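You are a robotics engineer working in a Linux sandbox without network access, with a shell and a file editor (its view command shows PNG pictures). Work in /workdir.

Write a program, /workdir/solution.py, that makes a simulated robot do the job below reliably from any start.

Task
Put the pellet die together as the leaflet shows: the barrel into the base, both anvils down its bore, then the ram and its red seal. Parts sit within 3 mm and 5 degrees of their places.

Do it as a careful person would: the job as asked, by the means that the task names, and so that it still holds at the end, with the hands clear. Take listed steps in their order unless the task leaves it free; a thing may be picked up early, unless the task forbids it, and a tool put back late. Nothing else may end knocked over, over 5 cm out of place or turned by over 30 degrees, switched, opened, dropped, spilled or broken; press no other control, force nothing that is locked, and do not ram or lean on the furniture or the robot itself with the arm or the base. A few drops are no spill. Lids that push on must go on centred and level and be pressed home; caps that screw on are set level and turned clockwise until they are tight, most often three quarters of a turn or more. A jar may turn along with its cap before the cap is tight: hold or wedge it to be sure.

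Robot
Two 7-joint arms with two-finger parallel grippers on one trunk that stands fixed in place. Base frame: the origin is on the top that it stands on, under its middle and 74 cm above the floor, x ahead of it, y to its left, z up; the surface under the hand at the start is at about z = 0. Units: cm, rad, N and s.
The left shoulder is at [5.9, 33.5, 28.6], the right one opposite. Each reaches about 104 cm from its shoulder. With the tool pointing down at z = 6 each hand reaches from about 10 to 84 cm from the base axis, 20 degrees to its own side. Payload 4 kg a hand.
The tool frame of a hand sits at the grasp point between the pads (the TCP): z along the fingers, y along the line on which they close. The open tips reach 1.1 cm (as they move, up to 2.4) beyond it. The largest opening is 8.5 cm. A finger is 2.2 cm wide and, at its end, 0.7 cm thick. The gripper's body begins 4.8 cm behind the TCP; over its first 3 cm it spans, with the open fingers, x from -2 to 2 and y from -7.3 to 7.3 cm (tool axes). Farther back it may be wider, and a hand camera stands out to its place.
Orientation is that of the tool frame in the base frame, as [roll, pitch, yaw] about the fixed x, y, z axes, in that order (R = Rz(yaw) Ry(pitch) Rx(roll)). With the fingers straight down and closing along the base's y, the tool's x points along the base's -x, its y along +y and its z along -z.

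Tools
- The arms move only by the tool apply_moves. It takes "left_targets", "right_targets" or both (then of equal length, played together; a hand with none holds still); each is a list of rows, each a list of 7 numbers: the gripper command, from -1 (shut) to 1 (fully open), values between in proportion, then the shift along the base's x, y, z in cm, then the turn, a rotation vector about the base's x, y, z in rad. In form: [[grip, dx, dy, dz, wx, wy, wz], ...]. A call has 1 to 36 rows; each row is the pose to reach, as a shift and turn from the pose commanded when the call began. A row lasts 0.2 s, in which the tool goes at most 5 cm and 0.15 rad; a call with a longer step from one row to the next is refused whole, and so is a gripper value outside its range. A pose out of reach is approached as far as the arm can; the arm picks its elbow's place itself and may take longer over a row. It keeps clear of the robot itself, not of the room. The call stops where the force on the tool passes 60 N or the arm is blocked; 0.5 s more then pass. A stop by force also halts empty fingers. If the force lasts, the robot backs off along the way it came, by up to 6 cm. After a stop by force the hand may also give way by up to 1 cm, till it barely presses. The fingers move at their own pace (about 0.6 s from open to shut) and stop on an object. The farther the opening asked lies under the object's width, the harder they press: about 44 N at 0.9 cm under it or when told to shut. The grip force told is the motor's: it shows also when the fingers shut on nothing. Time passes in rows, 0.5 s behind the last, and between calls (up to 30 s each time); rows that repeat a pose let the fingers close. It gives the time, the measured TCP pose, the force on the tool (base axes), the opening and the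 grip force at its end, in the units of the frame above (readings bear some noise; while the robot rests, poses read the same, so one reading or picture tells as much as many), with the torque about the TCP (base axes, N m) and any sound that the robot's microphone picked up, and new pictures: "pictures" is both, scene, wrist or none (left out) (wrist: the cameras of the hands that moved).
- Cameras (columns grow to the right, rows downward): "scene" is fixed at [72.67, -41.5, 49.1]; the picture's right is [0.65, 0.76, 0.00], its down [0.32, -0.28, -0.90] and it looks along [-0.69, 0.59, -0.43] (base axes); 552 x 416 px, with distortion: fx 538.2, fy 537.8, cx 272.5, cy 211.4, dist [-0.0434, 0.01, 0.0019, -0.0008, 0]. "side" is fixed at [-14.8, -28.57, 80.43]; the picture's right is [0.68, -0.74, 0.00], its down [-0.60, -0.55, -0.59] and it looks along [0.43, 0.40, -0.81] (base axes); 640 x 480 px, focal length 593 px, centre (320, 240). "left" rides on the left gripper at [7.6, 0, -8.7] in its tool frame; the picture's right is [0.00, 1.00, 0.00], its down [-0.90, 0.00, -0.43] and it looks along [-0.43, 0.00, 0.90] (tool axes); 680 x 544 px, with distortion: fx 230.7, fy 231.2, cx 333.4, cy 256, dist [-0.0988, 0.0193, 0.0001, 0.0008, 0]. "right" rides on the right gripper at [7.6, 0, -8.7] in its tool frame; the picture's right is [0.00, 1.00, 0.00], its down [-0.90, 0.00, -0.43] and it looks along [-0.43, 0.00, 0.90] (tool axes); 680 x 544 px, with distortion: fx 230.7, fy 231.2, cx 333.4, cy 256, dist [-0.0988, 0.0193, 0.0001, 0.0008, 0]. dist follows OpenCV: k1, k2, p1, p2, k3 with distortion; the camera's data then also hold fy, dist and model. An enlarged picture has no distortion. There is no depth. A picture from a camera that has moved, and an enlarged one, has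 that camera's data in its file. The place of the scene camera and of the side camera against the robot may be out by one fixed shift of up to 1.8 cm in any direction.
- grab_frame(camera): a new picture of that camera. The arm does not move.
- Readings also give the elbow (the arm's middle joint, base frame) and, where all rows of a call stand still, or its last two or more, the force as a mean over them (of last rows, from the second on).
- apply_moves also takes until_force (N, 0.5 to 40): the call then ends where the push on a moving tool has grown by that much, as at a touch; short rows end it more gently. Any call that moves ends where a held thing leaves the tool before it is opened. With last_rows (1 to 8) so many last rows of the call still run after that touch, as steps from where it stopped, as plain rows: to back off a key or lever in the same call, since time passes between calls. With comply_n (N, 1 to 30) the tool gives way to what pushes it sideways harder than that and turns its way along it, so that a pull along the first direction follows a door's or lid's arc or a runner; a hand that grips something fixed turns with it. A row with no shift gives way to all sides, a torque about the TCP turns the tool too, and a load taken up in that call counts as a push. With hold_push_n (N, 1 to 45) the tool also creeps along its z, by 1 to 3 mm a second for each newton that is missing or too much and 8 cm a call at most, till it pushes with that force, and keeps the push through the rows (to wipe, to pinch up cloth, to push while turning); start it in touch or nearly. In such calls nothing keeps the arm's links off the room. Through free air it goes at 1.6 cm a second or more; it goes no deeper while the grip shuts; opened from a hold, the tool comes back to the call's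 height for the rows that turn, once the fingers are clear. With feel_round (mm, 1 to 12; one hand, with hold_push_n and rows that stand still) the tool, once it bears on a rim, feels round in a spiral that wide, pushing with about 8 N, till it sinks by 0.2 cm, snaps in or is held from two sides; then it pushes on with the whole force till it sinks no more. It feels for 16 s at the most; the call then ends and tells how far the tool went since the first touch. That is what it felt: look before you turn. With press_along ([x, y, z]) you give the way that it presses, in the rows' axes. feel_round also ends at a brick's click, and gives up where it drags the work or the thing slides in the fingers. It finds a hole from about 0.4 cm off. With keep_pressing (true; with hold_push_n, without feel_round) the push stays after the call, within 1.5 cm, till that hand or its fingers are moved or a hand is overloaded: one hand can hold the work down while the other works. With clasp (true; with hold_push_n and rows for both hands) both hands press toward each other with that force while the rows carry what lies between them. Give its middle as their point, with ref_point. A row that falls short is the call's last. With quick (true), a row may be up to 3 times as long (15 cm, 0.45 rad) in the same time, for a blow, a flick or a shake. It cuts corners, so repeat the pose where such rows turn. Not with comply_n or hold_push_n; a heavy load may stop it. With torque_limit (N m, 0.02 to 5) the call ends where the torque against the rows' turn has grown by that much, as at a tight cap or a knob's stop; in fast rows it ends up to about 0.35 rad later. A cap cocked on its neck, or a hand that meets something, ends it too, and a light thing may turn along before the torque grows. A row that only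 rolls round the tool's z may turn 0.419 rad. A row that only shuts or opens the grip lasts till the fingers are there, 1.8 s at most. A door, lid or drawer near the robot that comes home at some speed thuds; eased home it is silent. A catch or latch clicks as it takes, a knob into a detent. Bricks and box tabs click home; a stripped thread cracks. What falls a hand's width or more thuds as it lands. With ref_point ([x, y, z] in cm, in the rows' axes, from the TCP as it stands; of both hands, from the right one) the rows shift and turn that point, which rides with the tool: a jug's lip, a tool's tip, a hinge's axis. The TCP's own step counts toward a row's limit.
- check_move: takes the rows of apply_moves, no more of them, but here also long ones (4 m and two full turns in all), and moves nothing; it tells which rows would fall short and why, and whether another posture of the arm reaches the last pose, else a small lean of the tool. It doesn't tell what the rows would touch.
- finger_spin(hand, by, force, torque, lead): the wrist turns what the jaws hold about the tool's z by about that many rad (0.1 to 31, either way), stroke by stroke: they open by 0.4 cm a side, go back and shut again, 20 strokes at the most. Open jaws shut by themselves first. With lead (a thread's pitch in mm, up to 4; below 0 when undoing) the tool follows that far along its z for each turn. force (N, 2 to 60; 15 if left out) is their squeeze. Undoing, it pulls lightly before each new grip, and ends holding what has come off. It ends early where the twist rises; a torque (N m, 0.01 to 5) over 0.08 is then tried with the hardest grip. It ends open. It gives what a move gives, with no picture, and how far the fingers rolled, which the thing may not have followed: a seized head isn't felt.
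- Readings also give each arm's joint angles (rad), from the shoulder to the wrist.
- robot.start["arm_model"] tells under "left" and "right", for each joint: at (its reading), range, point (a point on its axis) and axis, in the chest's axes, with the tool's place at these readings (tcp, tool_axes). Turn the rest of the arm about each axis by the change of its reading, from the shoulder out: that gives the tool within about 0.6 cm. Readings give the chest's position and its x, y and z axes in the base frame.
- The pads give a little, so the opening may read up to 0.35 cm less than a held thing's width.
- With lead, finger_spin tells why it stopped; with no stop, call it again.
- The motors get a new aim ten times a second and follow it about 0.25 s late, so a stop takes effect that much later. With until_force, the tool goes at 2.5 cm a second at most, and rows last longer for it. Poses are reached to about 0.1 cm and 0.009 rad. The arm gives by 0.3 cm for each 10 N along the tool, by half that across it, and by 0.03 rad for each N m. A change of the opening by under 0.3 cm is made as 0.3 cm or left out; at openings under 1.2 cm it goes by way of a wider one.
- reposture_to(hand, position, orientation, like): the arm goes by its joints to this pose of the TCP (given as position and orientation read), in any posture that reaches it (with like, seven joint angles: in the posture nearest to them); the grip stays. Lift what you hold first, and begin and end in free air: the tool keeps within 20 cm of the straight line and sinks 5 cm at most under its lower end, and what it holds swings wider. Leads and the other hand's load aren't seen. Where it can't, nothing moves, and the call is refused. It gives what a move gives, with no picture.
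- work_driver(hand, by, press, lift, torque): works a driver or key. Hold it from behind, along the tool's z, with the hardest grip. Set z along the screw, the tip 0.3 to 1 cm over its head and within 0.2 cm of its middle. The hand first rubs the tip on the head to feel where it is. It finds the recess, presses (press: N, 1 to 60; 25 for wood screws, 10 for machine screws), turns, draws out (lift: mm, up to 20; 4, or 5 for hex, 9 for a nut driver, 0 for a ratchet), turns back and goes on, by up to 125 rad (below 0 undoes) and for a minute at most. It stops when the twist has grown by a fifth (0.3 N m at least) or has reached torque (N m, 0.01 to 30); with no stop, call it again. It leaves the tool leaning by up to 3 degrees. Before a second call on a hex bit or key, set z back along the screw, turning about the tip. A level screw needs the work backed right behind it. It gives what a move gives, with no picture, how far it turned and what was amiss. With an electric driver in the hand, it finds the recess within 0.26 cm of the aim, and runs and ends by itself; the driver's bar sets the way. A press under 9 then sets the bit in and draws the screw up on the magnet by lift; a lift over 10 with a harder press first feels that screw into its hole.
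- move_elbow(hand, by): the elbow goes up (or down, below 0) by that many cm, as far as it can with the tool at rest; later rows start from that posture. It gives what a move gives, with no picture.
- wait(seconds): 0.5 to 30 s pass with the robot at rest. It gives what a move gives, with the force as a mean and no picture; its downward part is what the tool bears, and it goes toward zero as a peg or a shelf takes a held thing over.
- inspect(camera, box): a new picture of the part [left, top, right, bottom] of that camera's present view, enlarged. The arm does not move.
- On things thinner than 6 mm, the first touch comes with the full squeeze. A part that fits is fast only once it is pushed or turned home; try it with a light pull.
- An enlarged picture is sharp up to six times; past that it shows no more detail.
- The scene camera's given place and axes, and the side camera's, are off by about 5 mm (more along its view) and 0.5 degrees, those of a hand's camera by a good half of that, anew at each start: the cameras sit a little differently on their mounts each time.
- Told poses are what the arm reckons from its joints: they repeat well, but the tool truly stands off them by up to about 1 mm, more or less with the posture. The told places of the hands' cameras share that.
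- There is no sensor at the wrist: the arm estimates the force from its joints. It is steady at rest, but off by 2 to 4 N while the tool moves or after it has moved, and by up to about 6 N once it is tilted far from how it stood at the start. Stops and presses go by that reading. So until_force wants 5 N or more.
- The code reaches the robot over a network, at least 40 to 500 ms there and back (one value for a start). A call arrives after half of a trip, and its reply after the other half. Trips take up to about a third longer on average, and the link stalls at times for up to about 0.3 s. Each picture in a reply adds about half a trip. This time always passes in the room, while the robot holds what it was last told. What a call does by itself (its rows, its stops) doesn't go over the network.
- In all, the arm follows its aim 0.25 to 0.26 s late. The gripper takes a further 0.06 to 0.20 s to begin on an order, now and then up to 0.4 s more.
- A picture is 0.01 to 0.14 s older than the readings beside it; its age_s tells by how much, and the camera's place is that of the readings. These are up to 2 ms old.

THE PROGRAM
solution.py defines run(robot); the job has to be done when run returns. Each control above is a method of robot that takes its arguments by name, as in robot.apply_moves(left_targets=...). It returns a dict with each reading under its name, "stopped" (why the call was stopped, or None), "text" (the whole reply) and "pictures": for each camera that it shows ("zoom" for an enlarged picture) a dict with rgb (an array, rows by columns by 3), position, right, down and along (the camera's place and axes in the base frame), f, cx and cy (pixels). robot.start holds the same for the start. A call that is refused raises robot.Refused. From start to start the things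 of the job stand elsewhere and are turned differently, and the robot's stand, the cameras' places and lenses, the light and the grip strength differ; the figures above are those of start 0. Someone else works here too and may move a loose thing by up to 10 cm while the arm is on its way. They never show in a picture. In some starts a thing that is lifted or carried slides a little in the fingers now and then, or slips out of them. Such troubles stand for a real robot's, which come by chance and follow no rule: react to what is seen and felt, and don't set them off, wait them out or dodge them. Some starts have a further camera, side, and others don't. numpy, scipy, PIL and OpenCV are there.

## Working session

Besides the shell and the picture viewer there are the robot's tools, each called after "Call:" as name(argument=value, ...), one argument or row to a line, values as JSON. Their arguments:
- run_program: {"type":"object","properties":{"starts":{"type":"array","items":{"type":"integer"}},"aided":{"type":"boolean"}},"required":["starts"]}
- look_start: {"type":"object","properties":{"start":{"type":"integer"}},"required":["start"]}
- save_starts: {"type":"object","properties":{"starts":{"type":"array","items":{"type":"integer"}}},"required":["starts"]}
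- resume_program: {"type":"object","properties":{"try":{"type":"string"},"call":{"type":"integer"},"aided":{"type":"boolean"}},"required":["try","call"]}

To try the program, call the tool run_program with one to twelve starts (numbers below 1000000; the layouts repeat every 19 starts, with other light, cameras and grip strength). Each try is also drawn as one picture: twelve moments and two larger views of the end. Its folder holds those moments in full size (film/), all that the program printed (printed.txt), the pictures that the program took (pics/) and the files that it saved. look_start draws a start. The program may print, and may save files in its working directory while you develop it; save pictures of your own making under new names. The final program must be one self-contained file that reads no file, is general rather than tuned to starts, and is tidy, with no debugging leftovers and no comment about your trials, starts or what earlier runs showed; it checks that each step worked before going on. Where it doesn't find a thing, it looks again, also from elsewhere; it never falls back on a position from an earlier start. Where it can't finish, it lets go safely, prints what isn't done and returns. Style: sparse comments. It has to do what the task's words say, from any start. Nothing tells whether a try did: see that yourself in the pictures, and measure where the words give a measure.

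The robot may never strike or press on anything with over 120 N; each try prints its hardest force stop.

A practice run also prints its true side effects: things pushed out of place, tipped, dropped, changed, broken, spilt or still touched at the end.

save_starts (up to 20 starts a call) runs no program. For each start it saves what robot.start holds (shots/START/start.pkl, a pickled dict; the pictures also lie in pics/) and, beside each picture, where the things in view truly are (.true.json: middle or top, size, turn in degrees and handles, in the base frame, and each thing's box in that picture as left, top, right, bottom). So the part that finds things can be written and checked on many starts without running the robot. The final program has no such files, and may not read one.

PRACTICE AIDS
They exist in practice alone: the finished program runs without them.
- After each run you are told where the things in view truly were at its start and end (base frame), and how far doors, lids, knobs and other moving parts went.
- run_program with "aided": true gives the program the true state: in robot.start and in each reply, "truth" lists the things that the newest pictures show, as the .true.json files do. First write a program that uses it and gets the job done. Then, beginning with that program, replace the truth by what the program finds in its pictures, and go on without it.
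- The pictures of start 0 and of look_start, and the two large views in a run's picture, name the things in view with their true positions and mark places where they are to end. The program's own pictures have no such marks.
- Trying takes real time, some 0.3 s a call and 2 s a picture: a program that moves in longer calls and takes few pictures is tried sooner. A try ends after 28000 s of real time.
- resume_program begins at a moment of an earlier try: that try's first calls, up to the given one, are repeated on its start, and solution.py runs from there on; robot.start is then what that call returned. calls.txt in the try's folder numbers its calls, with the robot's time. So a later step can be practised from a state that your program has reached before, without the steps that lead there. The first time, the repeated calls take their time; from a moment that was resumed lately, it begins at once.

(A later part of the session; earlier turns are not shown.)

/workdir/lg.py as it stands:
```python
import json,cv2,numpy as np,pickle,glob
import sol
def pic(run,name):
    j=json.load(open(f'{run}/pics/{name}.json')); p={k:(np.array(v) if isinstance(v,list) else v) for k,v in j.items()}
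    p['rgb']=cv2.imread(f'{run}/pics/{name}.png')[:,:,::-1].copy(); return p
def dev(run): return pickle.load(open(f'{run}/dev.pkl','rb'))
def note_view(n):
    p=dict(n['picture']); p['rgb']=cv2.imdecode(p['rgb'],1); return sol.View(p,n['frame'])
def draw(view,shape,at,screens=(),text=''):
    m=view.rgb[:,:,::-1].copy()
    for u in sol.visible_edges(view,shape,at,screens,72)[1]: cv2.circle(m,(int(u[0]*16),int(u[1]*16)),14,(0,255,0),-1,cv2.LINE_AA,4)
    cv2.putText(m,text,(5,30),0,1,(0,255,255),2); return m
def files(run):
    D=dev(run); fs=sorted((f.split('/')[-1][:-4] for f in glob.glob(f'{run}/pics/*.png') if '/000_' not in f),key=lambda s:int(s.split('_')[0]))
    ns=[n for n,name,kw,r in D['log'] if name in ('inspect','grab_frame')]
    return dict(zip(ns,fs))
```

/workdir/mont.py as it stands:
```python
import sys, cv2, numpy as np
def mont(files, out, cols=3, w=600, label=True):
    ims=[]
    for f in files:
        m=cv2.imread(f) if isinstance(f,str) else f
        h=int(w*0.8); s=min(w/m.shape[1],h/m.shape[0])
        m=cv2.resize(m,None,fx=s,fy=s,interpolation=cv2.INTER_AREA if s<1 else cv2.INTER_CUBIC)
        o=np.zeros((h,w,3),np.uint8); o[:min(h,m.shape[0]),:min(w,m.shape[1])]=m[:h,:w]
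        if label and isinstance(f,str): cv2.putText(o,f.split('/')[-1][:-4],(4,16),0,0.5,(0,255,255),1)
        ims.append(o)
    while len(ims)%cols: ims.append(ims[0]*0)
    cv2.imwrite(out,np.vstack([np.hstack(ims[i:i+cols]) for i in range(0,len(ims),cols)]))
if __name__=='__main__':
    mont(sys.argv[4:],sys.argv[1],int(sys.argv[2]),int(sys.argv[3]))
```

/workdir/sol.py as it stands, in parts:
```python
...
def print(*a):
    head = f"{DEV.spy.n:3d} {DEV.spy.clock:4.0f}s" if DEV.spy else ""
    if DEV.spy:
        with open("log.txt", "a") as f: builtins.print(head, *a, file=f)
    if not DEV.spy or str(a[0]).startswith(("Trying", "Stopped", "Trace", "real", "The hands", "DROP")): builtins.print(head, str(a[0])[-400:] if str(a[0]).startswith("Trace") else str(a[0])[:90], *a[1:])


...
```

Call:
run_program(
  starts=[49,50,51,52,53,54,55,56,57,58,59,60],
  aided=true,
)

```text
start 49: the simulator could not run this start; take another

start 50: the program ran to its end; ended at 614 s after 269 calls; force stops 0; side effects: none; picture: runs/026_start50/film.png
truly, at the start (base frame, cm): die base middle [6.3, -9.1, 1.2], turned 40.0 degrees; die barrel middle [7.8, 10.6, 2.5], turned 10.0 degrees; die anvil middle [23.0, 13.3, 1.3], turned 111.0 degrees; die anvil middle [28.1, 3.8, 0.5], turned -19.0 degrees; die ram middle [18.7, 13.7, 3.7], turned 42.0 degrees; ram seal middle [14.5, -0.5, 1.3], turned -115.0 degrees; die parts holder middle [15.9, 7.8, 1.2], turned 42.0 degrees
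truly, at the end (base frame, cm): die base middle [6.3, -9.1, 1.2], turned 40.0 degrees; die barrel middle [6.9, -9.9, 3.6], turned 68.0 degrees; die anvil middle [6.9, -9.9, 2.1], turned 96.0 degrees; die anvil middle [6.9, -9.9, 3.1], turned -67.0 degrees; die ram middle [6.9, -9.9, 6.5], turned 174.0 degrees; ram seal middle [6.9, -10.0, 6.1], turned -133.0 degrees
 37   66s DROP barrel near [ 7. 11.  6.]
 37   69s Trying the barrel again: the right arm stopped short: stopped: the held thing left the too
 38   71s Trying the barrel again: it slipped from the fingers.
 83  147s DROP anvil near [13. -1. 16.]
 83  152s Trying the anvil again: the right arm stopped short: stopped: the held thing left the tool
 84  153s Trying the anvil again: it slipped from the fingers.
160  329s DROP ram near [17.  6. 14.]
160  333s Trying the ram again: the left arm stopped short: stopped: the held thing left the tool.
161  335s Trying the ram again: it slipped from the fingers.
206  456s DROP seal near [15. -1.  5.]
206  460s Trying the seal again: the left arm stopped short: stopped: the held thing left the tool.
213  477s Trying the seal again: it slipped from the fingers.
218  484s Trying the seal again: it isn't home.
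265  614s real 1863 s, cpu 171 s

start 51: the program ran to its end; ended at 2411 s after 427 calls; force stops 0; side effects: none; picture: runs/026_start51/film.png
truly, at the start (base frame, cm): die base middle [47.7, -3.1, 1.2], turned 34.0 degrees; die barrel middle [51.4, 5.3, 2.4], turned -85.0 degrees; die anvil middle [53.4, 11.0, 1.3], turned -132.0 degrees; die anvil middle [64.1, 11.9, 1.3], turned -77.0 degrees; die ram middle [60.8, 20.0, 3.7], turned 40.0 degrees; ram seal middle [60.1, 13.7, 1.3], turned 104.0 degrees; pellet die leaflet middle [22.8, 19.0, 13.3], turned 37.0 degrees; die parts holder middle [57.8, 14.3, 1.2], turned 40.0 degrees; lens wipe box middle [43.9, 63.6, 3.5], turned 38.0 degrees
truly, at the end (base frame, cm): die base middle [47.7, -3.1, 1.2], turned 34.0 degrees; die barrel middle [53.5, 4.6, 2.6], turned -72.0 degrees; die anvil middle [53.5, 11.0, 1.3], turned -132.0 degrees; die anvil middle [64.2, 11.9, 1.3], turned -77.0 degrees; die ram middle [60.9, 20.2, 3.7], turned 41.0 degrees; ram seal middle [60.2, 13.8, 1.3], turned 104.0 degrees; lens wipe box middle [43.9, 63.6, 3.5], turned 38.0 degrees
 40   76s DROP barrel near [50.  2. 12.]
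 40   80s Trying the barrel again: the left arm stopped short: stopped: the held thing left the tool
 41   82s Trying the barrel again: it slipped from the fingers.
 61  161s Trying the barrel again: it lies otherwise than was thought.
 68  185s Trying the barrel again: it isn't where it was.
105  509s Trying the barrel again: it isn't where it was.
134  716s Trying the barrel again: it isn't where it was.
166  923s Trying the barrel again: it isn't where it was.
211 1191s Trying the barrel again: it isn't where it was.
242 1394s Trying the barrel again: it isn't where it was.
267 1515s Trying the barrel again: it isn't where it was.
Traceback (most recent call last):
  File "solution.py", line 1888, in run
    job.assemble()
    ~~~~~~~~~~~~^^
  File "solution.py", line 1871, in assemble
    self.step(thing)
    ~~~~~~~~~^^^^^^^
  File "solution.py", line 1851, in step
    self.find([thing])
    ~~~~~~~~~^^^^^^^^^
  File "solution.py", line 1464, in find
    raise Unfinished(f"the {lacking[0]} wasn't found")
<run_path>.Unfinished: the barrel wasn't found
423 2368s Stopped: the barrel wasn't found. Not in place: barrel, anvil, anvil, ram, seal.
426 2411s real 5374 s, cpu 1781 s

start 52: the program did not end by itself; ended at 287 s after 125 calls; force stops 0; side effects: none; picture: runs/026_start52/film.png
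truly, at the start (base frame, cm): die base middle [22.8, 16.0, 1.2], turned 69.0 degrees; die barrel middle [19.3, -10.2, 2.8], turned 84.0 degrees; die anvil middle [15.9, -2.4, 1.3], turned 99.0 degrees; die anvil middle [8.8, -17.8, 0.5], turned -107.0 degrees; die ram middle [22.5, -14.8, 3.7], turned -87.0 degrees; ram seal middle [24.8, -18.2, 1.1], turned -174.0 degrees; pellet die leaflet middle [44.9, 22.3, 13.3], turned -106.0 degrees; die parts holder middle [19.7, -8.9, 1.2], turned -87.0 degrees; lens wipe box middle [64.0, -36.0, 3.5], turned -97.0 degrees
truly, at the end (base frame, cm): die base middle [22.8, 16.0, 1.2], turned 69.0 degrees; die barrel middle [23.7, 15.6, 3.6], turned 101.0 degrees; die anvil middle [23.7, 15.6, 2.1], turned 103.0 degrees; die anvil middle [9.3, 42.9, 0.5], turned 155.0 degrees; die ram middle [22.5, -14.8, 3.7], turned -87.0 degrees; ram seal middle [24.8, -18.2, 1.1], turned -174.0 degrees; die parts holder middle [19.7, -8.9, 1.2], turned -87.0 degrees; pellet die leaflet middle [44.9, 22.3, 13.3], turned -106.0 degrees
 61  112s DROP anvil near [16. -2.  5.]
 61  115s Trying the anvil again: the right arm stopped short: stopped: the held thing left the tool
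 62  117s Trying the anvil again: it slipped from the fingers.
109  215s Trying the anvil again: the left arm stopped short: stopped in row 17 (left hand): the hel
110  217s Trying the anvil again: it slipped from the fingers.

start 53: the program ran to its end; ended at 897 s after 340 calls; force stops 0; side effects: none; picture: runs/026_start53/film.png
truly, at the start (base frame, cm): die base middle [22.5, 24.2, 1.2], turned -59.0 degrees; die barrel middle [20.0, 1.6, 2.8], turned -95.0 degrees; die anvil middle [23.9, -7.0, 1.3], turned 69.0 degrees; die anvil middle [9.8, -14.5, 0.5], turned 29.0 degrees; die ram middle [22.5, -11.5, 3.7], turned -90.0 degrees; ram seal middle [26.0, -16.3, 0.5], turned 167.0 degrees; pellet die leaflet middle [49.5, 13.3, 13.3], turned -75.0 degrees; die parts holder middle [20.0, -5.5, 1.2], turned -90.0 degrees; label tape roll middle [64.0, 69.0, 1.0], turned -90.0 degrees
truly, at the end (base frame, cm): die base middle [22.5, 24.2, 1.2], turned -58.0 degrees; die barrel middle [21.6, 23.7, 3.6], turned 103.0 degrees; die anvil middle [21.6, 23.7, 2.1], turned 33.0 degrees; die anvil middle [21.7, 23.7, 3.1], turned -33.0 degrees; die ram middle [21.6, 23.7, 6.5], turned 174.0 degrees; ram seal middle [21.7, 23.8, 6.2], turned 153.0 degrees
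 39   67s DROP barrel near [20.  6. 12.]
 39   70s Trying the barrel again: the right arm stopped short: stopped: the held thing left the too
 40   72s Trying the barrel again: it slipped from the fingers.
106  253s DROP anvil near [24. -2. 12.]
106  257s Trying the anvil again: the right arm stopped short: stopped: the held thing left the tool
107  259s Trying the anvil again: it slipped from the fingers.
175  430s DROP ram near [22. 21. 14.]
175  436s Trying the ram again: the right arm stopped short: stopped: the held thing left the tool.
176  438s Trying the ram again: it slipped from the fingers.
207  490s Trying the ram again: it isn't home.
286  778s DROP seal near [ 26. -17.   7.]
286  785s Trying the seal again: the right arm stopped short: stopped: the held thing left the tool.
288  791s Trying the seal again: it slipped from the fingers.
336  897s real 2392 s, cpu 245 s

start 54: the program ran to its end; ended at 2169 s after 493 calls; force stops 0; side effects: none; picture: runs/026_start54/film.png
truly, at the start (base frame, cm): die base middle [51.3, 1.7, 1.2], turned -74.0 degrees; die barrel middle [35.5, 17.6, 2.4], turned -18.0 degrees; die anvil middle [25.3, 9.9, 1.3], turned -142.0 degrees; die anvil middle [24.9, 26.1, 0.5], turned -94.0 degrees; die ram middle [21.9, 17.0, 3.7], turned 135.0 degrees; ram seal middle [20.8, 11.8, 1.0], turned -82.0 degrees; pellet die leaflet middle [31.0, -21.2, 13.3], turned 120.0 degrees; die parts holder middle [27.9, 14.5, 1.2], turned 135.0 degrees
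truly, at the end (base frame, cm): die base middle [51.3, 1.7, 1.2], turned -74.0 degrees; die barrel middle [50.4, 1.4, 3.6], turned -28.0 degrees; die anvil middle [27.5, -2.1, 0.8], turned -144.0 degrees; die anvil middle [24.9, 26.1, 0.5], turned -94.0 degrees; die ram middle [21.8, 16.9, 3.7], turned 134.0 degrees; ram seal middle [20.7, 11.8, 1.0], turned -82.0 degrees; pellet die leaflet middle [31.0, -21.2, 13.3], turned 120.0 degrees; label tape roll middle [49.5, -69.3, 1.0], turned 135.0 degrees
 40   77s DROP barrel near [38. 15. 12.]
 40   81s Trying the barrel again: the left arm stopped short: stopped: the held thing left the tool
 41   83s Trying the barrel again: it slipped from the fingers.
 84  151s DROP anvil near [25. 10. 10.]
 84  156s Trying the anvil again: the left arm stopped short: stopped: the held thing left the tool.
 85  157s Trying the anvil again: it slipped from the fingers.
162  547s Trying the anvil again: it isn't where it was.
277 1168s Trying the anvil again: no grip reaches it.
290 1186s Trying the anvil again: no grip reaches it.
325 1451s Trying the anvil again: no grip reaches it.
Traceback (most recent call last):
  File "solution.py", line 1888, in run
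    job.assemble()
    ~~~~~~~~~~~~^^
  File "solution.py", line 1871, in assemble
    self.step(thing)
    ~~~~~~~~~^^^^^^^
  File "solution.py", line 1851, in step
    self.find([thing])
    ~~~~~~~~~^^^^^^^^^
  File "solution.py", line 1464, in find
    raise Unfinished(f"the {lacking[0]} wasn't found")
<run_path>.Unfinished: the anvil wasn't found
487 2118s Stopped: the anvil wasn't found. Not in place: anvil, anvil, ram, seal.
491 2168s real 4489 s, cpu 1142 s

start 55: the program ran to its end; ended at 1730 s after 422 calls; force stops 0; side effects: none; picture: runs/026_start55/film.png
truly, at the start (base frame, cm): die base middle [17.0, 24.4, 1.2], turned 67.0 degrees; die barrel middle [12.4, 5.3, 2.4], turned 84.0 degrees; die anvil middle [20.5, -13.4, 1.3], turned 93.0 degrees; die anvil middle [4.2, -10.1, 0.5], turned 147.0 degrees; die ram middle [17.5, -11.6, 3.7], turned -90.0 degrees; ram seal middle [18.2, 1.3, 1.3], turned 89.0 degrees; pellet die leaflet middle [38.7, 7.4, 13.3], turned -85.0 degrees; die parts holder middle [15.0, -5.6, 1.2], turned -90.0 degrees; label tape roll middle [59.0, 69.0, 1.0], turned -90.0 degrees; lens wipe box middle [59.0, -31.0, 3.5], turned -97.0 degrees
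truly, at the end (base frame, cm): die base middle [17.0, 24.5, 1.2], turned 67.0 degrees; die barrel middle [17.9, 24.1, 3.6], turned 143.0 degrees; die anvil middle [7.8, 26.1, 0.7], turned -47.0 degrees; die anvil middle [4.2, -10.1, 0.5], turned 147.0 degrees; die ram middle [17.5, -11.6, 3.7], turned -90.0 degrees; ram seal middle [18.2, 1.3, 1.3], turned 89.0 degrees
 39   64s DROP barrel near [16. 17. 12.]
 39   68s Trying the barrel again: the right arm stopped short: stopped: the held thing left the too
 40   70s Trying the barrel again: it slipped from the fingers.
 98  187s DROP anvil near [18. 19. 12.]
 98  192s Trying the anvil again: the right arm stopped short: stopped: the held thing left the tool
 99  194s Trying the anvil again: it slipped from the fingers.
124  244s Trying the anvil again: it needs another grip.
131  255s Trying the anvil again: it lies otherwise than was thought.
145  293s Trying the anvil again: the fingers missed it.
158  412s Trying the anvil again: no grip reaches it.
170  469s Trying the anvil again: no grip reaches it.
177  483s Trying the anvil again: no grip reaches it.
286 1074s Trying the anvil again: no grip reaches it.
298 1114s Trying the anvil again: no grip reaches it.
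326 1242s Trying the anvil again: no grip reaches it.
417 1703s Trying the anvil again: no grip reaches it.
Traceback (most recent call last):
  File "solution.py", line 1888, in run
    job.assemble()
    ~~~~~~~~~~~~^^
  File "solution.py", line 1869, in assemble
    raise Unfinished(f"the {thing.part.name} failed too often")
<run_path>.Unfinished: the anvil failed too often
417 1703s Stopped: the anvil failed too often. Not in place: anvil, anvil, ram, seal.
420 1730s real 3589 s, cpu 746 s

start 56: the program ran to its end; ended at 485 s after 257 calls; force stops 0; side effects: none; picture: runs/026_start56/film.png
truly, at the start (base frame, cm): die base middle [21.9, 10.9, 1.2], turned -143.0 degrees; die barrel middle [13.5, -15.4, 2.8], turned 35.0 degrees; die anvil middle [18.6, -20.7, 1.3], turned -40.0 degrees; die anvil middle [9.3, -24.8, 0.5], turned -31.0 degrees; die ram middle [22.0, -22.5, 3.7], turned -84.0 degrees; ram seal middle [26.1, -21.4, 1.0], turned 18.0 degrees; pellet die leaflet middle [45.2, 0.9, 13.3], turned -90.0 degrees; die parts holder middle [18.9, -16.8, 1.2], turned -84.0 degrees; lens wipe box middle [64.0, -41.0, 3.5], turned -97.0 degrees
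truly, at the end (base frame, cm): die base middle [21.9, 10.9, 1.2], turned -143.0 degrees; die barrel middle [21.3, 11.7, 3.6], turned 63.0 degrees; die anvil middle [21.3, 11.7, 3.1], turned -13.0 degrees; die ram middle [21.3, 11.7, 6.5], turned -56.0 degrees; ram seal middle [21.3, 11.7, 6.1], turned 54.0 degrees
 46   81s DROP barrel near [ 13. -15.  10.]
 46   84s Trying the barrel again: the left arm stopped short: stopped: the held thing left the tool
 47   86s Trying the barrel again: it slipped from the fingers.
 91  143s DROP anvil near [ 15. -14.  15.]
 91  146s Trying the anvil again: the left arm stopped short: stopped: the held thing left the tool.
 92  147s Trying the anvil again: it slipped from the fingers.
160  242s DROP ram near [ 22. -22.  11.]
160  247s Trying the ram again: the left arm stopped short: stopped: the held thing left the tool.
161  249s Trying the ram again: it slipped from the fingers.
205  365s DROP seal near [ 26. -15.  14.]
205  368s Trying the seal again: the left arm stopped short: stopped: the held thing left the tool.
207  378s Trying the seal again: it slipped from the fingers.
253  485s real 1621 s, cpu 139 s

start 57: the program ran to its end; ended at 2942 s after 881 calls; force stops 0; side effects: none; picture: runs/026_start57/film.png
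truly, at the start (base frame, cm): die base middle [15.8, 12.7, 1.2], turned 96.0 degrees; die barrel middle [22.7, 0.6, 2.4], turned -104.0 degrees; die anvil middle [22.4, -7.3, 1.3], turned -128.0 degrees; die anvil middle [13.2, -20.5, 0.5], turned 96.0 degrees; die ram middle [22.5, -16.6, 3.7], turned -90.0 degrees; ram seal middle [16.5, -1.2, 1.2], turned -69.0 degrees; pellet die leaflet middle [45.7, 10.4, 13.3], turned -92.0 degrees; lens wipe box middle [64.0, -36.0, 3.5], turned -97.0 degrees; die parts holder middle [20.0, -10.6, 1.2], turned -90.0 degrees
truly, at the end (base frame, cm): die base middle [15.8, 12.7, 1.2], turned 96.0 degrees; die barrel middle [16.7, 12.7, 3.6], turned -133.0 degrees; die anvil middle [16.8, 12.7, 3.1], turned -114.0 degrees; die anvil middle [16.7, 12.8, 2.1], turned 163.0 degrees; die ram middle [20.4, -0.6, 1.2], turned -45.0 degrees; ram seal middle [15.5, -0.8, 1.0], turned -70.0 degrees
 37   74s Trying the barrel again: it isn't where it was.
 52   99s Trying the barrel again: the right arm stopped short: stopped in row 3 (right hand): the h
 53  101s Trying the barrel again: it slipped from the fingers.
 68  126s DROP barrel near [17.  5.  5.]
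 68  129s Trying the barrel again: the right arm stopped short: stopped: the held thing left the too
 69  130s Trying the barrel again: it slipped from the fingers.
116  212s DROP anvil near [16.  7. 12.]
116  218s Trying the anvil again: the left arm stopped short: stopped: the held thing left the tool.
117  219s Trying the anvil again: it slipped from the fingers.
134  266s Trying the anvil again: it lies otherwise than was thought.
134  266s Trying the anvil again: no grip reaches it.
147  343s Trying the anvil again: it isn't where it was.
256  950s Trying the anvil again: it isn't where it was.
281 1011s Trying the anvil again: it needs another grip.
307 1074s Trying the anvil again: it needs another grip.
375 1192s DROP ram near [17. 10. 14.]
375 1195s Trying the ram again: the right arm stopped short: stopped: the held thing left the tool.
376 1197s Trying the ram again: it slipped from the fingers.
386 1202s Trying the ram again: no grip reaches it.
395 1236s Trying the ram again: no grip reaches it.
484 1617s Trying the ram again: no grip reaches it.
497 1685s Trying the ram again: no grip reaches it.
552 1880s Trying the ram again: it isn't where it was.
657 2225s Trying the ram again: no grip reaches it.
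666 2256s Trying the ram again: no grip reaches it.
765 2594s Trying the ram again: it isn't where it was.
776 2604s Trying the ram again: no grip reaches it.
874 2914s Trying the ram again: no grip reaches it.
Traceback (most recent call last):
  File "solution.py", line 1888, in run
    job.assemble()
    ~~~~~~~~~~~~^^
  File "solution.py", line 1869, in assemble
    raise Unfinished(f"the {thing.part.name} failed too often")
<run_path>.Unfinished: the ram failed too often
874 2914s Stopped: the ram failed too often. Not in place: ram, seal.
878 2942s real 5520 s, cpu 1331 s

start 58: the program ran to its end; ended at 842 s after 376 calls; force stops 0; side effects: none; picture: runs/026_start58/film.png
truly, at the start (base frame, cm): die base middle [15.8, 13.9, 1.2], turned -26.0 degrees; die barrel middle [12.8, -6.6, 2.8], turned 93.0 degrees; die anvil middle [21.3, -10.1, 1.3], turned -32.0 degrees; die anvil middle [9.6, -24.2, 0.5], turned -73.0 degrees; die ram middle [18.9, -17.7, 3.7], turned -89.0 degrees; ram seal middle [21.4, -4.9, 1.3], turned 57.0 degrees; pellet die leaflet middle [40.1, 11.8, 13.3], turned -91.0 degrees; lens wipe box middle [59.0, -36.0, 3.5], turned -97.0 degrees; die parts holder middle [16.3, -11.8, 1.2], turned -89.0 degrees
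truly, at the end (base frame, cm): die base middle [15.8, 13.9, 1.2], turned -26.0 degrees; die barrel middle [15.3, 13.0, 3.6], turned 94.0 degrees; die anvil middle [15.3, 13.0, 2.1], turned 86.0 degrees; die anvil middle [15.3, 13.0, 3.1], turned -109.0 degrees; die ram middle [15.4, 13.0, 6.5], turned -54.0 degrees; ram seal middle [23.7, 4.3, 1.3], turned -82.0 degrees
 39   60s DROP barrel near [13. -7.  9.]
 39   64s Trying the barrel again: the right arm stopped short: stopped: the held thing left the too
 40   66s Trying the barrel again: it slipped from the fingers.
 83  124s DROP anvil near [ 21. -10.   9.]
 83  128s Trying the anvil again: the right arm stopped short: stopped: the held thing left the tool
 84  129s Trying the anvil again: it slipped from the fingers.
156  256s DROP ram near [ 18. -13.  14.]
156  259s Trying the ram again: the left arm stopped short: stopped: the held thing left the tool.
157  261s Trying the ram again: it slipped from the fingers.
211  446s DROP seal near [16. 11. 14.]
211  450s Trying the seal again: the right arm stopped short: stopped: the held thing left the tool.
213  456s Trying the seal again: it slipped from the fingers.
218  460s Trying the seal again: it isn't home.
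249  601s Trying the seal again: it needs another grip.
270  651s Trying the seal again: it needs another grip.
284  677s Trying the seal again: it needs another grip.
298  706s Trying the seal again: it needs another grip.
312  733s Trying the seal again: it needs another grip.
326  758s Trying the seal again: it needs another grip.
340  783s Trying the seal again: it needs another grip.
354  806s Trying the seal again: it needs another grip.
368  830s Trying the seal again: it needs another grip.
Traceback (most recent call last):
  File "solution.py", line 1888, in run
    job.assemble()
    ~~~~~~~~~~~~^^
  File "solution.py", line 1869, in assemble
    raise Unfinished(f"the {thing.part.name} failed too often")
<run_path>.Unfinished: the seal failed too often
368  830s Stopped: the seal failed too often. Not in place: seal.
372  842s real 2270 s, cpu 189 s

start 59: the program ran to its end; ended at 711 s after 332 calls; force stops 0; side effects: none; picture: runs/026_start59/film.png
truly, at the start (base frame, cm): die base middle [18.5, 20.0, 1.2], turned 66.0 degrees; die barrel middle [26.1, -2.9, 2.8], turned 180.0 degrees; die anvil middle [22.0, -14.8, 0.5], turned -9.0 degrees; die anvil middle [6.4, -12.6, 0.5], turned -84.0 degrees; die ram middle [23.5, -6.7, 3.7], turned -90.0 degrees; ram seal middle [13.2, -5.1, 0.5], turned -99.0 degrees; pellet die leaflet middle [47.5, 20.1, 13.3], turned -93.0 degrees; lens wipe box middle [64.0, -31.0, 3.5], turned -97.0 degrees; die parts holder middle [21.0, -0.7, 1.2], turned -90.0 degrees
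truly, at the end (base frame, cm): die base middle [18.5, 20.0, 1.2], turned 66.0 degrees; die barrel middle [19.4, 19.7, 3.6], turned -112.0 degrees; die anvil middle [19.4, 19.6, 2.1], turned 12.0 degrees; die anvil middle [19.4, 19.6, 3.1], turned -75.0 degrees; die ram middle [19.4, 19.7, 6.5], turned -75.0 degrees; ram seal middle [19.4, 19.7, 6.1], turned -98.0 degrees
 71  128s DROP barrel near [22. 11. 12.]
 71  132s Trying the barrel again: the right arm stopped short: stopped: the held thing left the too
 72  134s Trying the barrel again: it slipped from the fingers.
123  271s DROP anvil near [21. -8. 12.]
123  274s Trying the anvil again: the right arm stopped short: stopped: the held thing left the tool
124  276s Trying the anvil again: it slipped from the fingers.
139  320s Trying the anvil again: it isn't where it was.
163  379s Trying the anvil again: it needs another grip.
188  419s Trying the anvil again: it needs another grip.
280  600s DROP seal near [14.  2. 14.]
280  603s Trying the seal again: the right arm stopped short: stopped: the held thing left the tool.
282  616s Trying the seal again: it slipped from the fingers.
329  710s real 2097 s, cpu 210 s

start 60: the program ran to its end; ended at 634 s after 302 calls; force stops 0; side effects: none; picture: runs/026_start60/film.png
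truly, at the start (base frame, cm): die base middle [24.4, 15.1, 1.2], turned -145.0 degrees; die barrel middle [18.0, -7.7, 2.8], turned -89.0 degrees; die anvil middle [19.8, -3.2, 1.3], turned -125.0 degrees; die anvil middle [14.6, -17.5, 1.3], turned -139.0 degrees; die ram middle [22.8, -18.0, 3.7], turned -99.0 degrees; ram seal middle [15.7, -1.9, 1.0], turned -50.0 degrees; pellet die leaflet middle [48.1, 11.8, 13.3], turned -101.0 degrees; die parts holder middle [21.2, -11.7, 1.2], turned -99.0 degrees; lens wipe box middle [64.0, -36.0, 3.5], turned -97.0 degrees
truly, at the end (base frame, cm): die base middle [24.4, 15.1, 1.2], turned -145.0 degrees; die barrel middle [23.9, 15.9, 3.6], turned -88.0 degrees; die anvil middle [23.8, 15.9, 2.1], turned -143.0 degrees; die anvil middle [23.8, 15.9, 3.1], turned -104.0 degrees; die ram middle [23.9, 15.9, 6.5], turned -34.0 degrees; ram seal middle [23.9, 15.9, 6.1], turned 49.0 degrees
 36   55s DROP barrel near [18. -8.  6.]
 36   58s Trying the barrel again: the right arm stopped short: stopped: the held thing left the too
 37   59s Trying the barrel again: it slipped from the fingers.
 77  114s DROP anvil near [20. -3.  5.]
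 77  117s Trying the anvil again: the right arm stopped short: stopped: the held thing left the tool
 78  118s Trying the anvil again: it slipped from the fingers.
151  222s DROP ram near [ 23. -13.  14.]
151  224s Trying the ram again: the left arm stopped short: stopped: the held thing left the tool.
152  226s Trying the ram again: it slipped from the fingers.
182  343s Trying the ram again: the right arm stopped short: stopped in row 22 (right hand): the hel
183  344s Trying the ram again: it slipped from the fingers.
245  512s DROP seal near [22. 11. 14.]
245  517s Trying the seal again: the right arm stopped short: stopped: the held thing left the tool.
247  526s Trying the seal again: it slipped from the fingers.
252  533s Trying the seal again: it isn't home.
298  634s real 1888 s, cpu 182 s
```

```bash
cd /workdir && ls runs | tail -14 && tail -5 runs/026_start52/printed.txt; tail -12 runs/026_start52/log.txt | cut -c1-200; tail -3 runs/026_start52/calls.txt; ls runs/026_start52; free -m; df -h /workdir | tail -1
```

```text
024_start46
025_start42
026_start49
026_start50
026_start51
026_start52
026_start53
026_start54
026_start55
026_start56
026_start57
026_start58
026_start59
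026_start60
 61  112s DROP anvil near [16. -2.  5.]
 61  115s Trying the anvil again: the right arm stopped short: stopped: the held thing left the tool
 62  117s Trying the anvil again: it slipped from the fingers.
109  215s Trying the anvil again: the left arm stopped short: stopped in row 17 (left hand): the hel
110  217s Trying the anvil again: it slipped from the fingers.
110  217s   look 0 at [21. 16.  1.] for ['anvil']
114  222s    holder (19.8,-8.9,-87) 0.75 leaflet (45.0,22.4,-106) 6.0
115  222s     comb anvil [19.2 17.1  0.6] 0.36 fallen False
116  222s    [29] examine anvil l 0.30 [19.06 16.94  0.65] tilt 89.9 44px/cm  ERR [-4.64  1.34 -1.45] t0
117  222s     comb anvil [14.6 -8.3  1.3] 0.32 fallen False
118  222s    [30] examine anvil l 0.24 [14.54 -7.07  1.3 ] tilt 0.0 36px/cm  ERR [ -9.16 -22.67  -0.8 ] t0
118  222s     comb anvil [14.5 -7.   1.3] 0.32 fallen False
119  222s    [31] examine anvil l 0.23 [14.54 -7.07  1.3 ] tilt 0.0 36px/cm  ERR [ -9.16 -22.67  -0.8 ] t0
120  222s     comb anvil [19.1 17.   0.7] 0.37 fallen False
121  222s    [32] examine anvil l 0.32 [19.08 16.93  0.67] tilt 87.4 44px/cm  ERR [-4.62  1.33 -1.43] t0
123  222s     comb anvil [23.7 15.7  6. ] 0.32 fallen True
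124  222s    [33] examine anvil l 0.32 [23.74 15.67  5.96] tilt 45.4 54px/cm  ERR [0.04 0.07 3.86] t0
123 267.0 s inspect
124 270.5 s inspect
125 286.2 s inspect
calls.txt
dbg
film
film.png
log.txt
pics
printed.txt
solution.py
               total        used        free      shared  buff/cache   available
Mem:            3984         296        3766          13          90        3687
Swap:              0           0           0
/dev/vda        252G  8.6G   73G  11% /
```

```bash
cd /workdir && sed -n '/DROP barrel/,$p' runs/026_start51/log.txt | grep -v "holder " | cut -c1-170 | head -60
```

```text
 40   76s DROP barrel near [50.  2. 12.]
 40   80s   STOPPED stopped: the held thing left the tool
 40   80s Trying the barrel again: the left arm stopped short: stopped: the held thing left the tool.
 41   82s Trying the barrel again: it slipped from the fingers.
 41   82s   look 0 at [50.  1.  1.] for ['barrel']
 45   87s     comb barrel [48.3 -3.6  3.6] 0.42 fallen False
 46   87s    [10] examine barrel l 0.11 [48.26 -3.71  3.6 ] tilt 0.0 50px/cm  ERR [-5.24 -8.31  1.  ] t64
 46   87s     comb barrel [60.  18.6  2.8] 0.33 fallen False
 47   87s    [11] examine barrel l 0.18 [59.94 18.61  2.8 ] tilt 0.0 38px/cm  ERR [ 6.44 14.01  0.2 ] t64
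 52   87s     comb barrel [52.9  4.1  2.9] 0.46 fallen True
 53   87s    [12] examine barrel l 0.38 [53.    4.11  2.96] tilt 85.1 47px/cm  ERR [-0.5  -0.49  0.36] t64
 54   87s   pick barrel with left cost 6.0 tilt 0.96 lean 0.70 open 5.6 twist 1.7 at [53.   4.1  3. ] t85
 59  153s    [13] examine barrel l 0.36 [52.89  3.98  2.93] tilt 86.2 74px/cm  ERR [-0.61 -0.62  0.33] t64
 61  161s    [14] examine barrel l 0.34 [53.15  4.23  2.09] tilt 87.1 70px/cm  ERR [-0.35 -0.37 -0.51] t64
 61  161s Trying the barrel again: it lies otherwise than was thought.
 62  161s   pick barrel with left cost 7.5 tilt 0.77 lean 0.85 open 5.6 twist -1.6 at [53.1  4.2  2.1] t87
 68  185s    [15] examine barrel l 0.16 [53.58  4.4   2.05] tilt 89.1 72px/cm  ERR [ 0.08 -0.2  -0.55] t64
 68  185s Trying the barrel again: it isn't where it was.
 68  185s   look 0 at [54.  5.  1.] for ['barrel']
 72  207s     comb barrel [60.3 19.   2.8] 0.40 fallen False
 73  207s    [16] examine barrel l 0.23 [60.36 18.95  2.8 ] tilt 0.0 41px/cm  ERR [ 6.86 14.35  0.2 ] t64
 73  207s     comb barrel [49.  -2.6  4.1] 0.30 fallen False
 74  207s    [17] examine barrel l 0.12 [49.01 -2.56  4.02] tilt 13.7 52px/cm  ERR [-4.49 -7.16  1.42] t64
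 76  207s     comb barrel [60.2 19.   2.8] 0.30 fallen False
 77  207s    [18] examine barrel l 0.23 [60.36 18.95  2.8 ] tilt 0.0 41px/cm  ERR [ 6.86 14.35  0.2 ] t64
 80  207s     comb barrel [52.8  4.1  2. ] 0.30 fallen True
 81  207s    [19] examine barrel l 0.26 [52.72  4.03  2.02] tilt 89.5 47px/cm  ERR [-0.78 -0.57 -0.58] t64
 81  207s     comb barrel [52.7  4.1  2. ] 0.36 fallen True
 82  207s    [20] examine barrel l 0.22 [52.91  4.13  2.01] tilt 89.8 47px/cm  ERR [-0.59 -0.47 -0.59] t64
 82  207s     comb barrel [52.1  5.3  2. ] 0.30 fallen True
 83  207s    [21] examine barrel l 0.21 [52.73  4.08  2.03] tilt 89.2 47px/cm  ERR [-0.77 -0.52 -0.57] t64
 83  207s     comb barrel [53.   4.2  2.8] 0.34 fallen True
 84  207s    [22] examine barrel l 0.21 [53.    4.13  2.83] tilt 88.8 48px/cm  ERR [-0.5  -0.47  0.23] t64
 84  207s     comb barrel [53.8  2.8  2.8] 0.31 fallen True
 85  207s    [23] examine barrel l 0.22 [52.87  4.17  2.03] tilt 88.8 46px/cm  ERR [-0.63 -0.43 -0.57] t64
 85  207s   look 1 at [ 43. -11.   1.] for ['barrel']
 88  404s     comb barrel [47.8 -4.4  4.1] 0.44 fallen False
 89  404s    [24] examine barrel l 0.13 [47.89 -4.36  4.02] tilt 12.9 47px/cm  ERR [-5.61 -8.96  1.42] t64
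 94  404s     comb barrel [53.3  3.7  2. ] 0.43 fallen True
 95  404s    [25] examine barrel l 0.35 [53.41  3.5   2.08] tilt 87.6 39px/cm  ERR [-0.09 -1.1  -0.52] t64
 96  404s   pick barrel with left cost 7.5 tilt 0.76 lean 0.85 open 5.6 twist -1.6 at [53.4  3.5  2.1] t88
100  509s    [26] examine seal l 0.30 [60.29 13.82  1.31] tilt 0.0 47px/cm  ERR [0.09 0.02 0.01] t0
100  509s   review: seal not at its place
102  509s     comb seal [59.6 14.1  1.3] 0.43 fallen False
103  509s    [27] examine seal l 0.24 [60.28 13.81  1.31] tilt 0.0 46px/cm  ERR [0.08 0.01 0.01] t0
105  509s    [28] examine barrel l 0.14 [53.51  4.6   2.04] tilt 89.6 72px/cm  ERR [ 0.01 -0.   -0.56] t64
105  509s Trying the barrel again: it isn't where it was.
105  509s   look 0 at [54.  5.  1.] for ['barrel']
109  557s     comb barrel [60.4 19.   2.8] 0.42 fallen False
110  557s    [29] examine barrel l 0.23 [60.28 19.    2.8 ] tilt 0.0 41px/cm  ERR [ 6.78 14.4   0.2 ] t64
110  557s     comb barrel [48.8 -3.1  3.6] 0.33 fallen False
111  557s    [30] examine barrel l 0.11 [48.57 -3.71  4.07] tilt 16.7 52px/cm  ERR [-4.93 -8.31  1.47] t64
115  557s   look 1 at [ 43. -11.   1.] for ['barrel']
118  630s     comb barrel [47.7 -4.8  3.6] 0.39 fallen False
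119  630s    [31] examine barrel l 0.15 [47.85 -5.38  4.06] tilt 16.4 47px/cm  ERR [-5.65 -9.98  1.46] t64
125  630s   look 2 at [71.  9.  1.] for ['barrel']
128  697s     comb barrel [55.5  5.8  2.5] 0.47 fallen False
129  697s    [32] examine barrel l 0.36 [55.42  5.86  2.46] tilt 15.1 41px/cm  ERR [ 1.92  1.26 -0.14] t64
130  697s   pick barrel with left cost 0.2 tilt 0.26 lean 0.00 open 5.6 twist -1.2 at [55.4  5.9  2.5] t15
134  716s    [33] examine barrel l 0.08 [54.86  5.37  2.46] tilt 15.1 76px/cm  ERR [ 1.36  0.77 -0.14] t64
```

```bash
cd /workdir && python3 mont.py /tmp/m.png 3 520 runs/026_start51/dbg/013.jpg runs/026_start51/dbg/025.jpg runs/026_start57/dbg/072.jpg runs/026_start57/dbg/107.jpg $(ls runs/026_start54/film/* | tail -1) runs/026_start54/pics/000_side.png runs/026_start55/dbg/031.jpg runs/026_start55/dbg/033.jpg runs/026_start58/dbg/062.jpg; sed -n '/^ *139 /,/^ *170 /p' runs/026_start55/log.txt | grep -v holder | cut -c1-260; python3 - <<'E'
import lg
from builtins import print
D=lg.dev('runs/026_start55')
for n,name,kw,r in D['log']:
    if 140<=n<=145 and name=='apply_moves':
        t=[x for x in r.get('truth') or [] if 'anvil' in x['name']]
        print(n,kw['right_targets'][-1],r['right_position'],r['right_contact_force'],r['right_opening'],r['stopped'])
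E
```

```text
139  278s    [30] examine anvil r 0.65 [21.69 10.33  0.65] tilt 89.9 78px/cm  ERR [-0.11 -0.07 -0.05] t90
141  284s    [31] examine anvil r 0.69 [21.71 10.32  0.63] tilt 89.6 99px/cm  ERR [-0.09 -0.08 -0.07] t90
145  293s Trying the anvil again: the fingers missed it.
145  293s   look 0 at [21. 10.  1.] for ['anvil']
150  301s     comb anvil [17.8 24.   6. ] 0.31 fallen False
151  301s    [32] examine anvil r 0.24 [17.82 24.02  5.97] tilt 56.4 46px/cm  ERR [10.02 -2.08  5.27] t90
152  301s     comb anvil [ 8.2 25.5  0.6] 0.47 fallen False
153  301s    [33] examine anvil r 0.49 [ 8.06 25.67  0.66] tilt 88.9 36px/cm  ERR [ 0.26 -0.43 -0.04] t90
154  301s   check: right hand would fall short: row 8, 9, 10, 11, 12, 13, 14, 15, 16, 17 (row 8: the arm would meet the robot's body; short by 0.8 cm and 0.07 rad; another posture of the arm reaches the last pose)
154  301s   no route
155  301s   check: right hand would fall short: row 8, 9, 10, 11, 12, 13, 14, 15, 16, 17, 18, 19 (row 8: the arm would meet the robot's body; short by 0.5 cm and 0.052 rad; another posture of the arm reaches the last pose)
158  412s   no route
158  412s   no route
158  412s   no route
158  412s Trying the anvil again: no grip reaches it.
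158  412s   look 0 at [ 8. 24.  1.] for ['anvil']
164  430s     comb anvil [ 7.8 25.8  0.6] 0.49 fallen False
165  430s    [34] examine anvil r 0.55 [ 7.8  25.93  0.66] tilt 89.0 44px/cm  ERR [-0.   -0.17 -0.04] t90
165  430s   no route
165  430s   no route
166  430s   check: right hand would fall short: row 7, 8, 9, 10, 11, 12, 13, 14, 15, 16, 17, 18, 19, 20, 21, 24, 25 (row 7: joint 6, 7 at its end (1 is at the shoulder); short by 2.1 cm and 0.471 rad; another posture of the arm reaches the last pose)
166  430s   no route
170  469s   no route
140 [-0.2941176470588235, -0.9455879963608389, 2.5634434677477973, -3.001858309844659, -0.0009313396424803826, -0.005147986923723833, 0.01382455019896281] [22.59, 8.46, 3.43] [1.1, -0.3, 0.6] 3.0 None
142 [-0.2941176470588235, -0.2517187324976433, 0.5364801573796054, -0.7512101874872745, 0.003650663643033308, 0.00743400412931219, 0.007320181995787184] [22.34, 8.96, 2.72] [0.8, -0.6, 0.3] 3.0 None
143 [-1.0, 0.0, 0.0, 0.0, 1.3617147779976096e-16, -1.0571740385788599e-16, 7.799252759154457e-17] [22.34, 8.95, 2.72] [0.0, -0.5, 0.4] 0.0 None
144 [-0.2941176470588235, 0.0, 0.0, 0.0, 1.3617147779976096e-16, -1.0571740385788599e-16, 7.799252759154457e-17] [22.34, 8.95, 2.72] [-0.1, -0.7, 0.7] 3.0 None
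145 [-0.2941176470588235, 1.2861601387476504, -3.066134213069283, 3.733686916780722, 1.3617147779976096e-16, -1.0571740385788599e-16, 7.799252759154457e-17] [23.61, 5.79, 6.47] [1.5, -1.4, 0.6] 3.0 None
```

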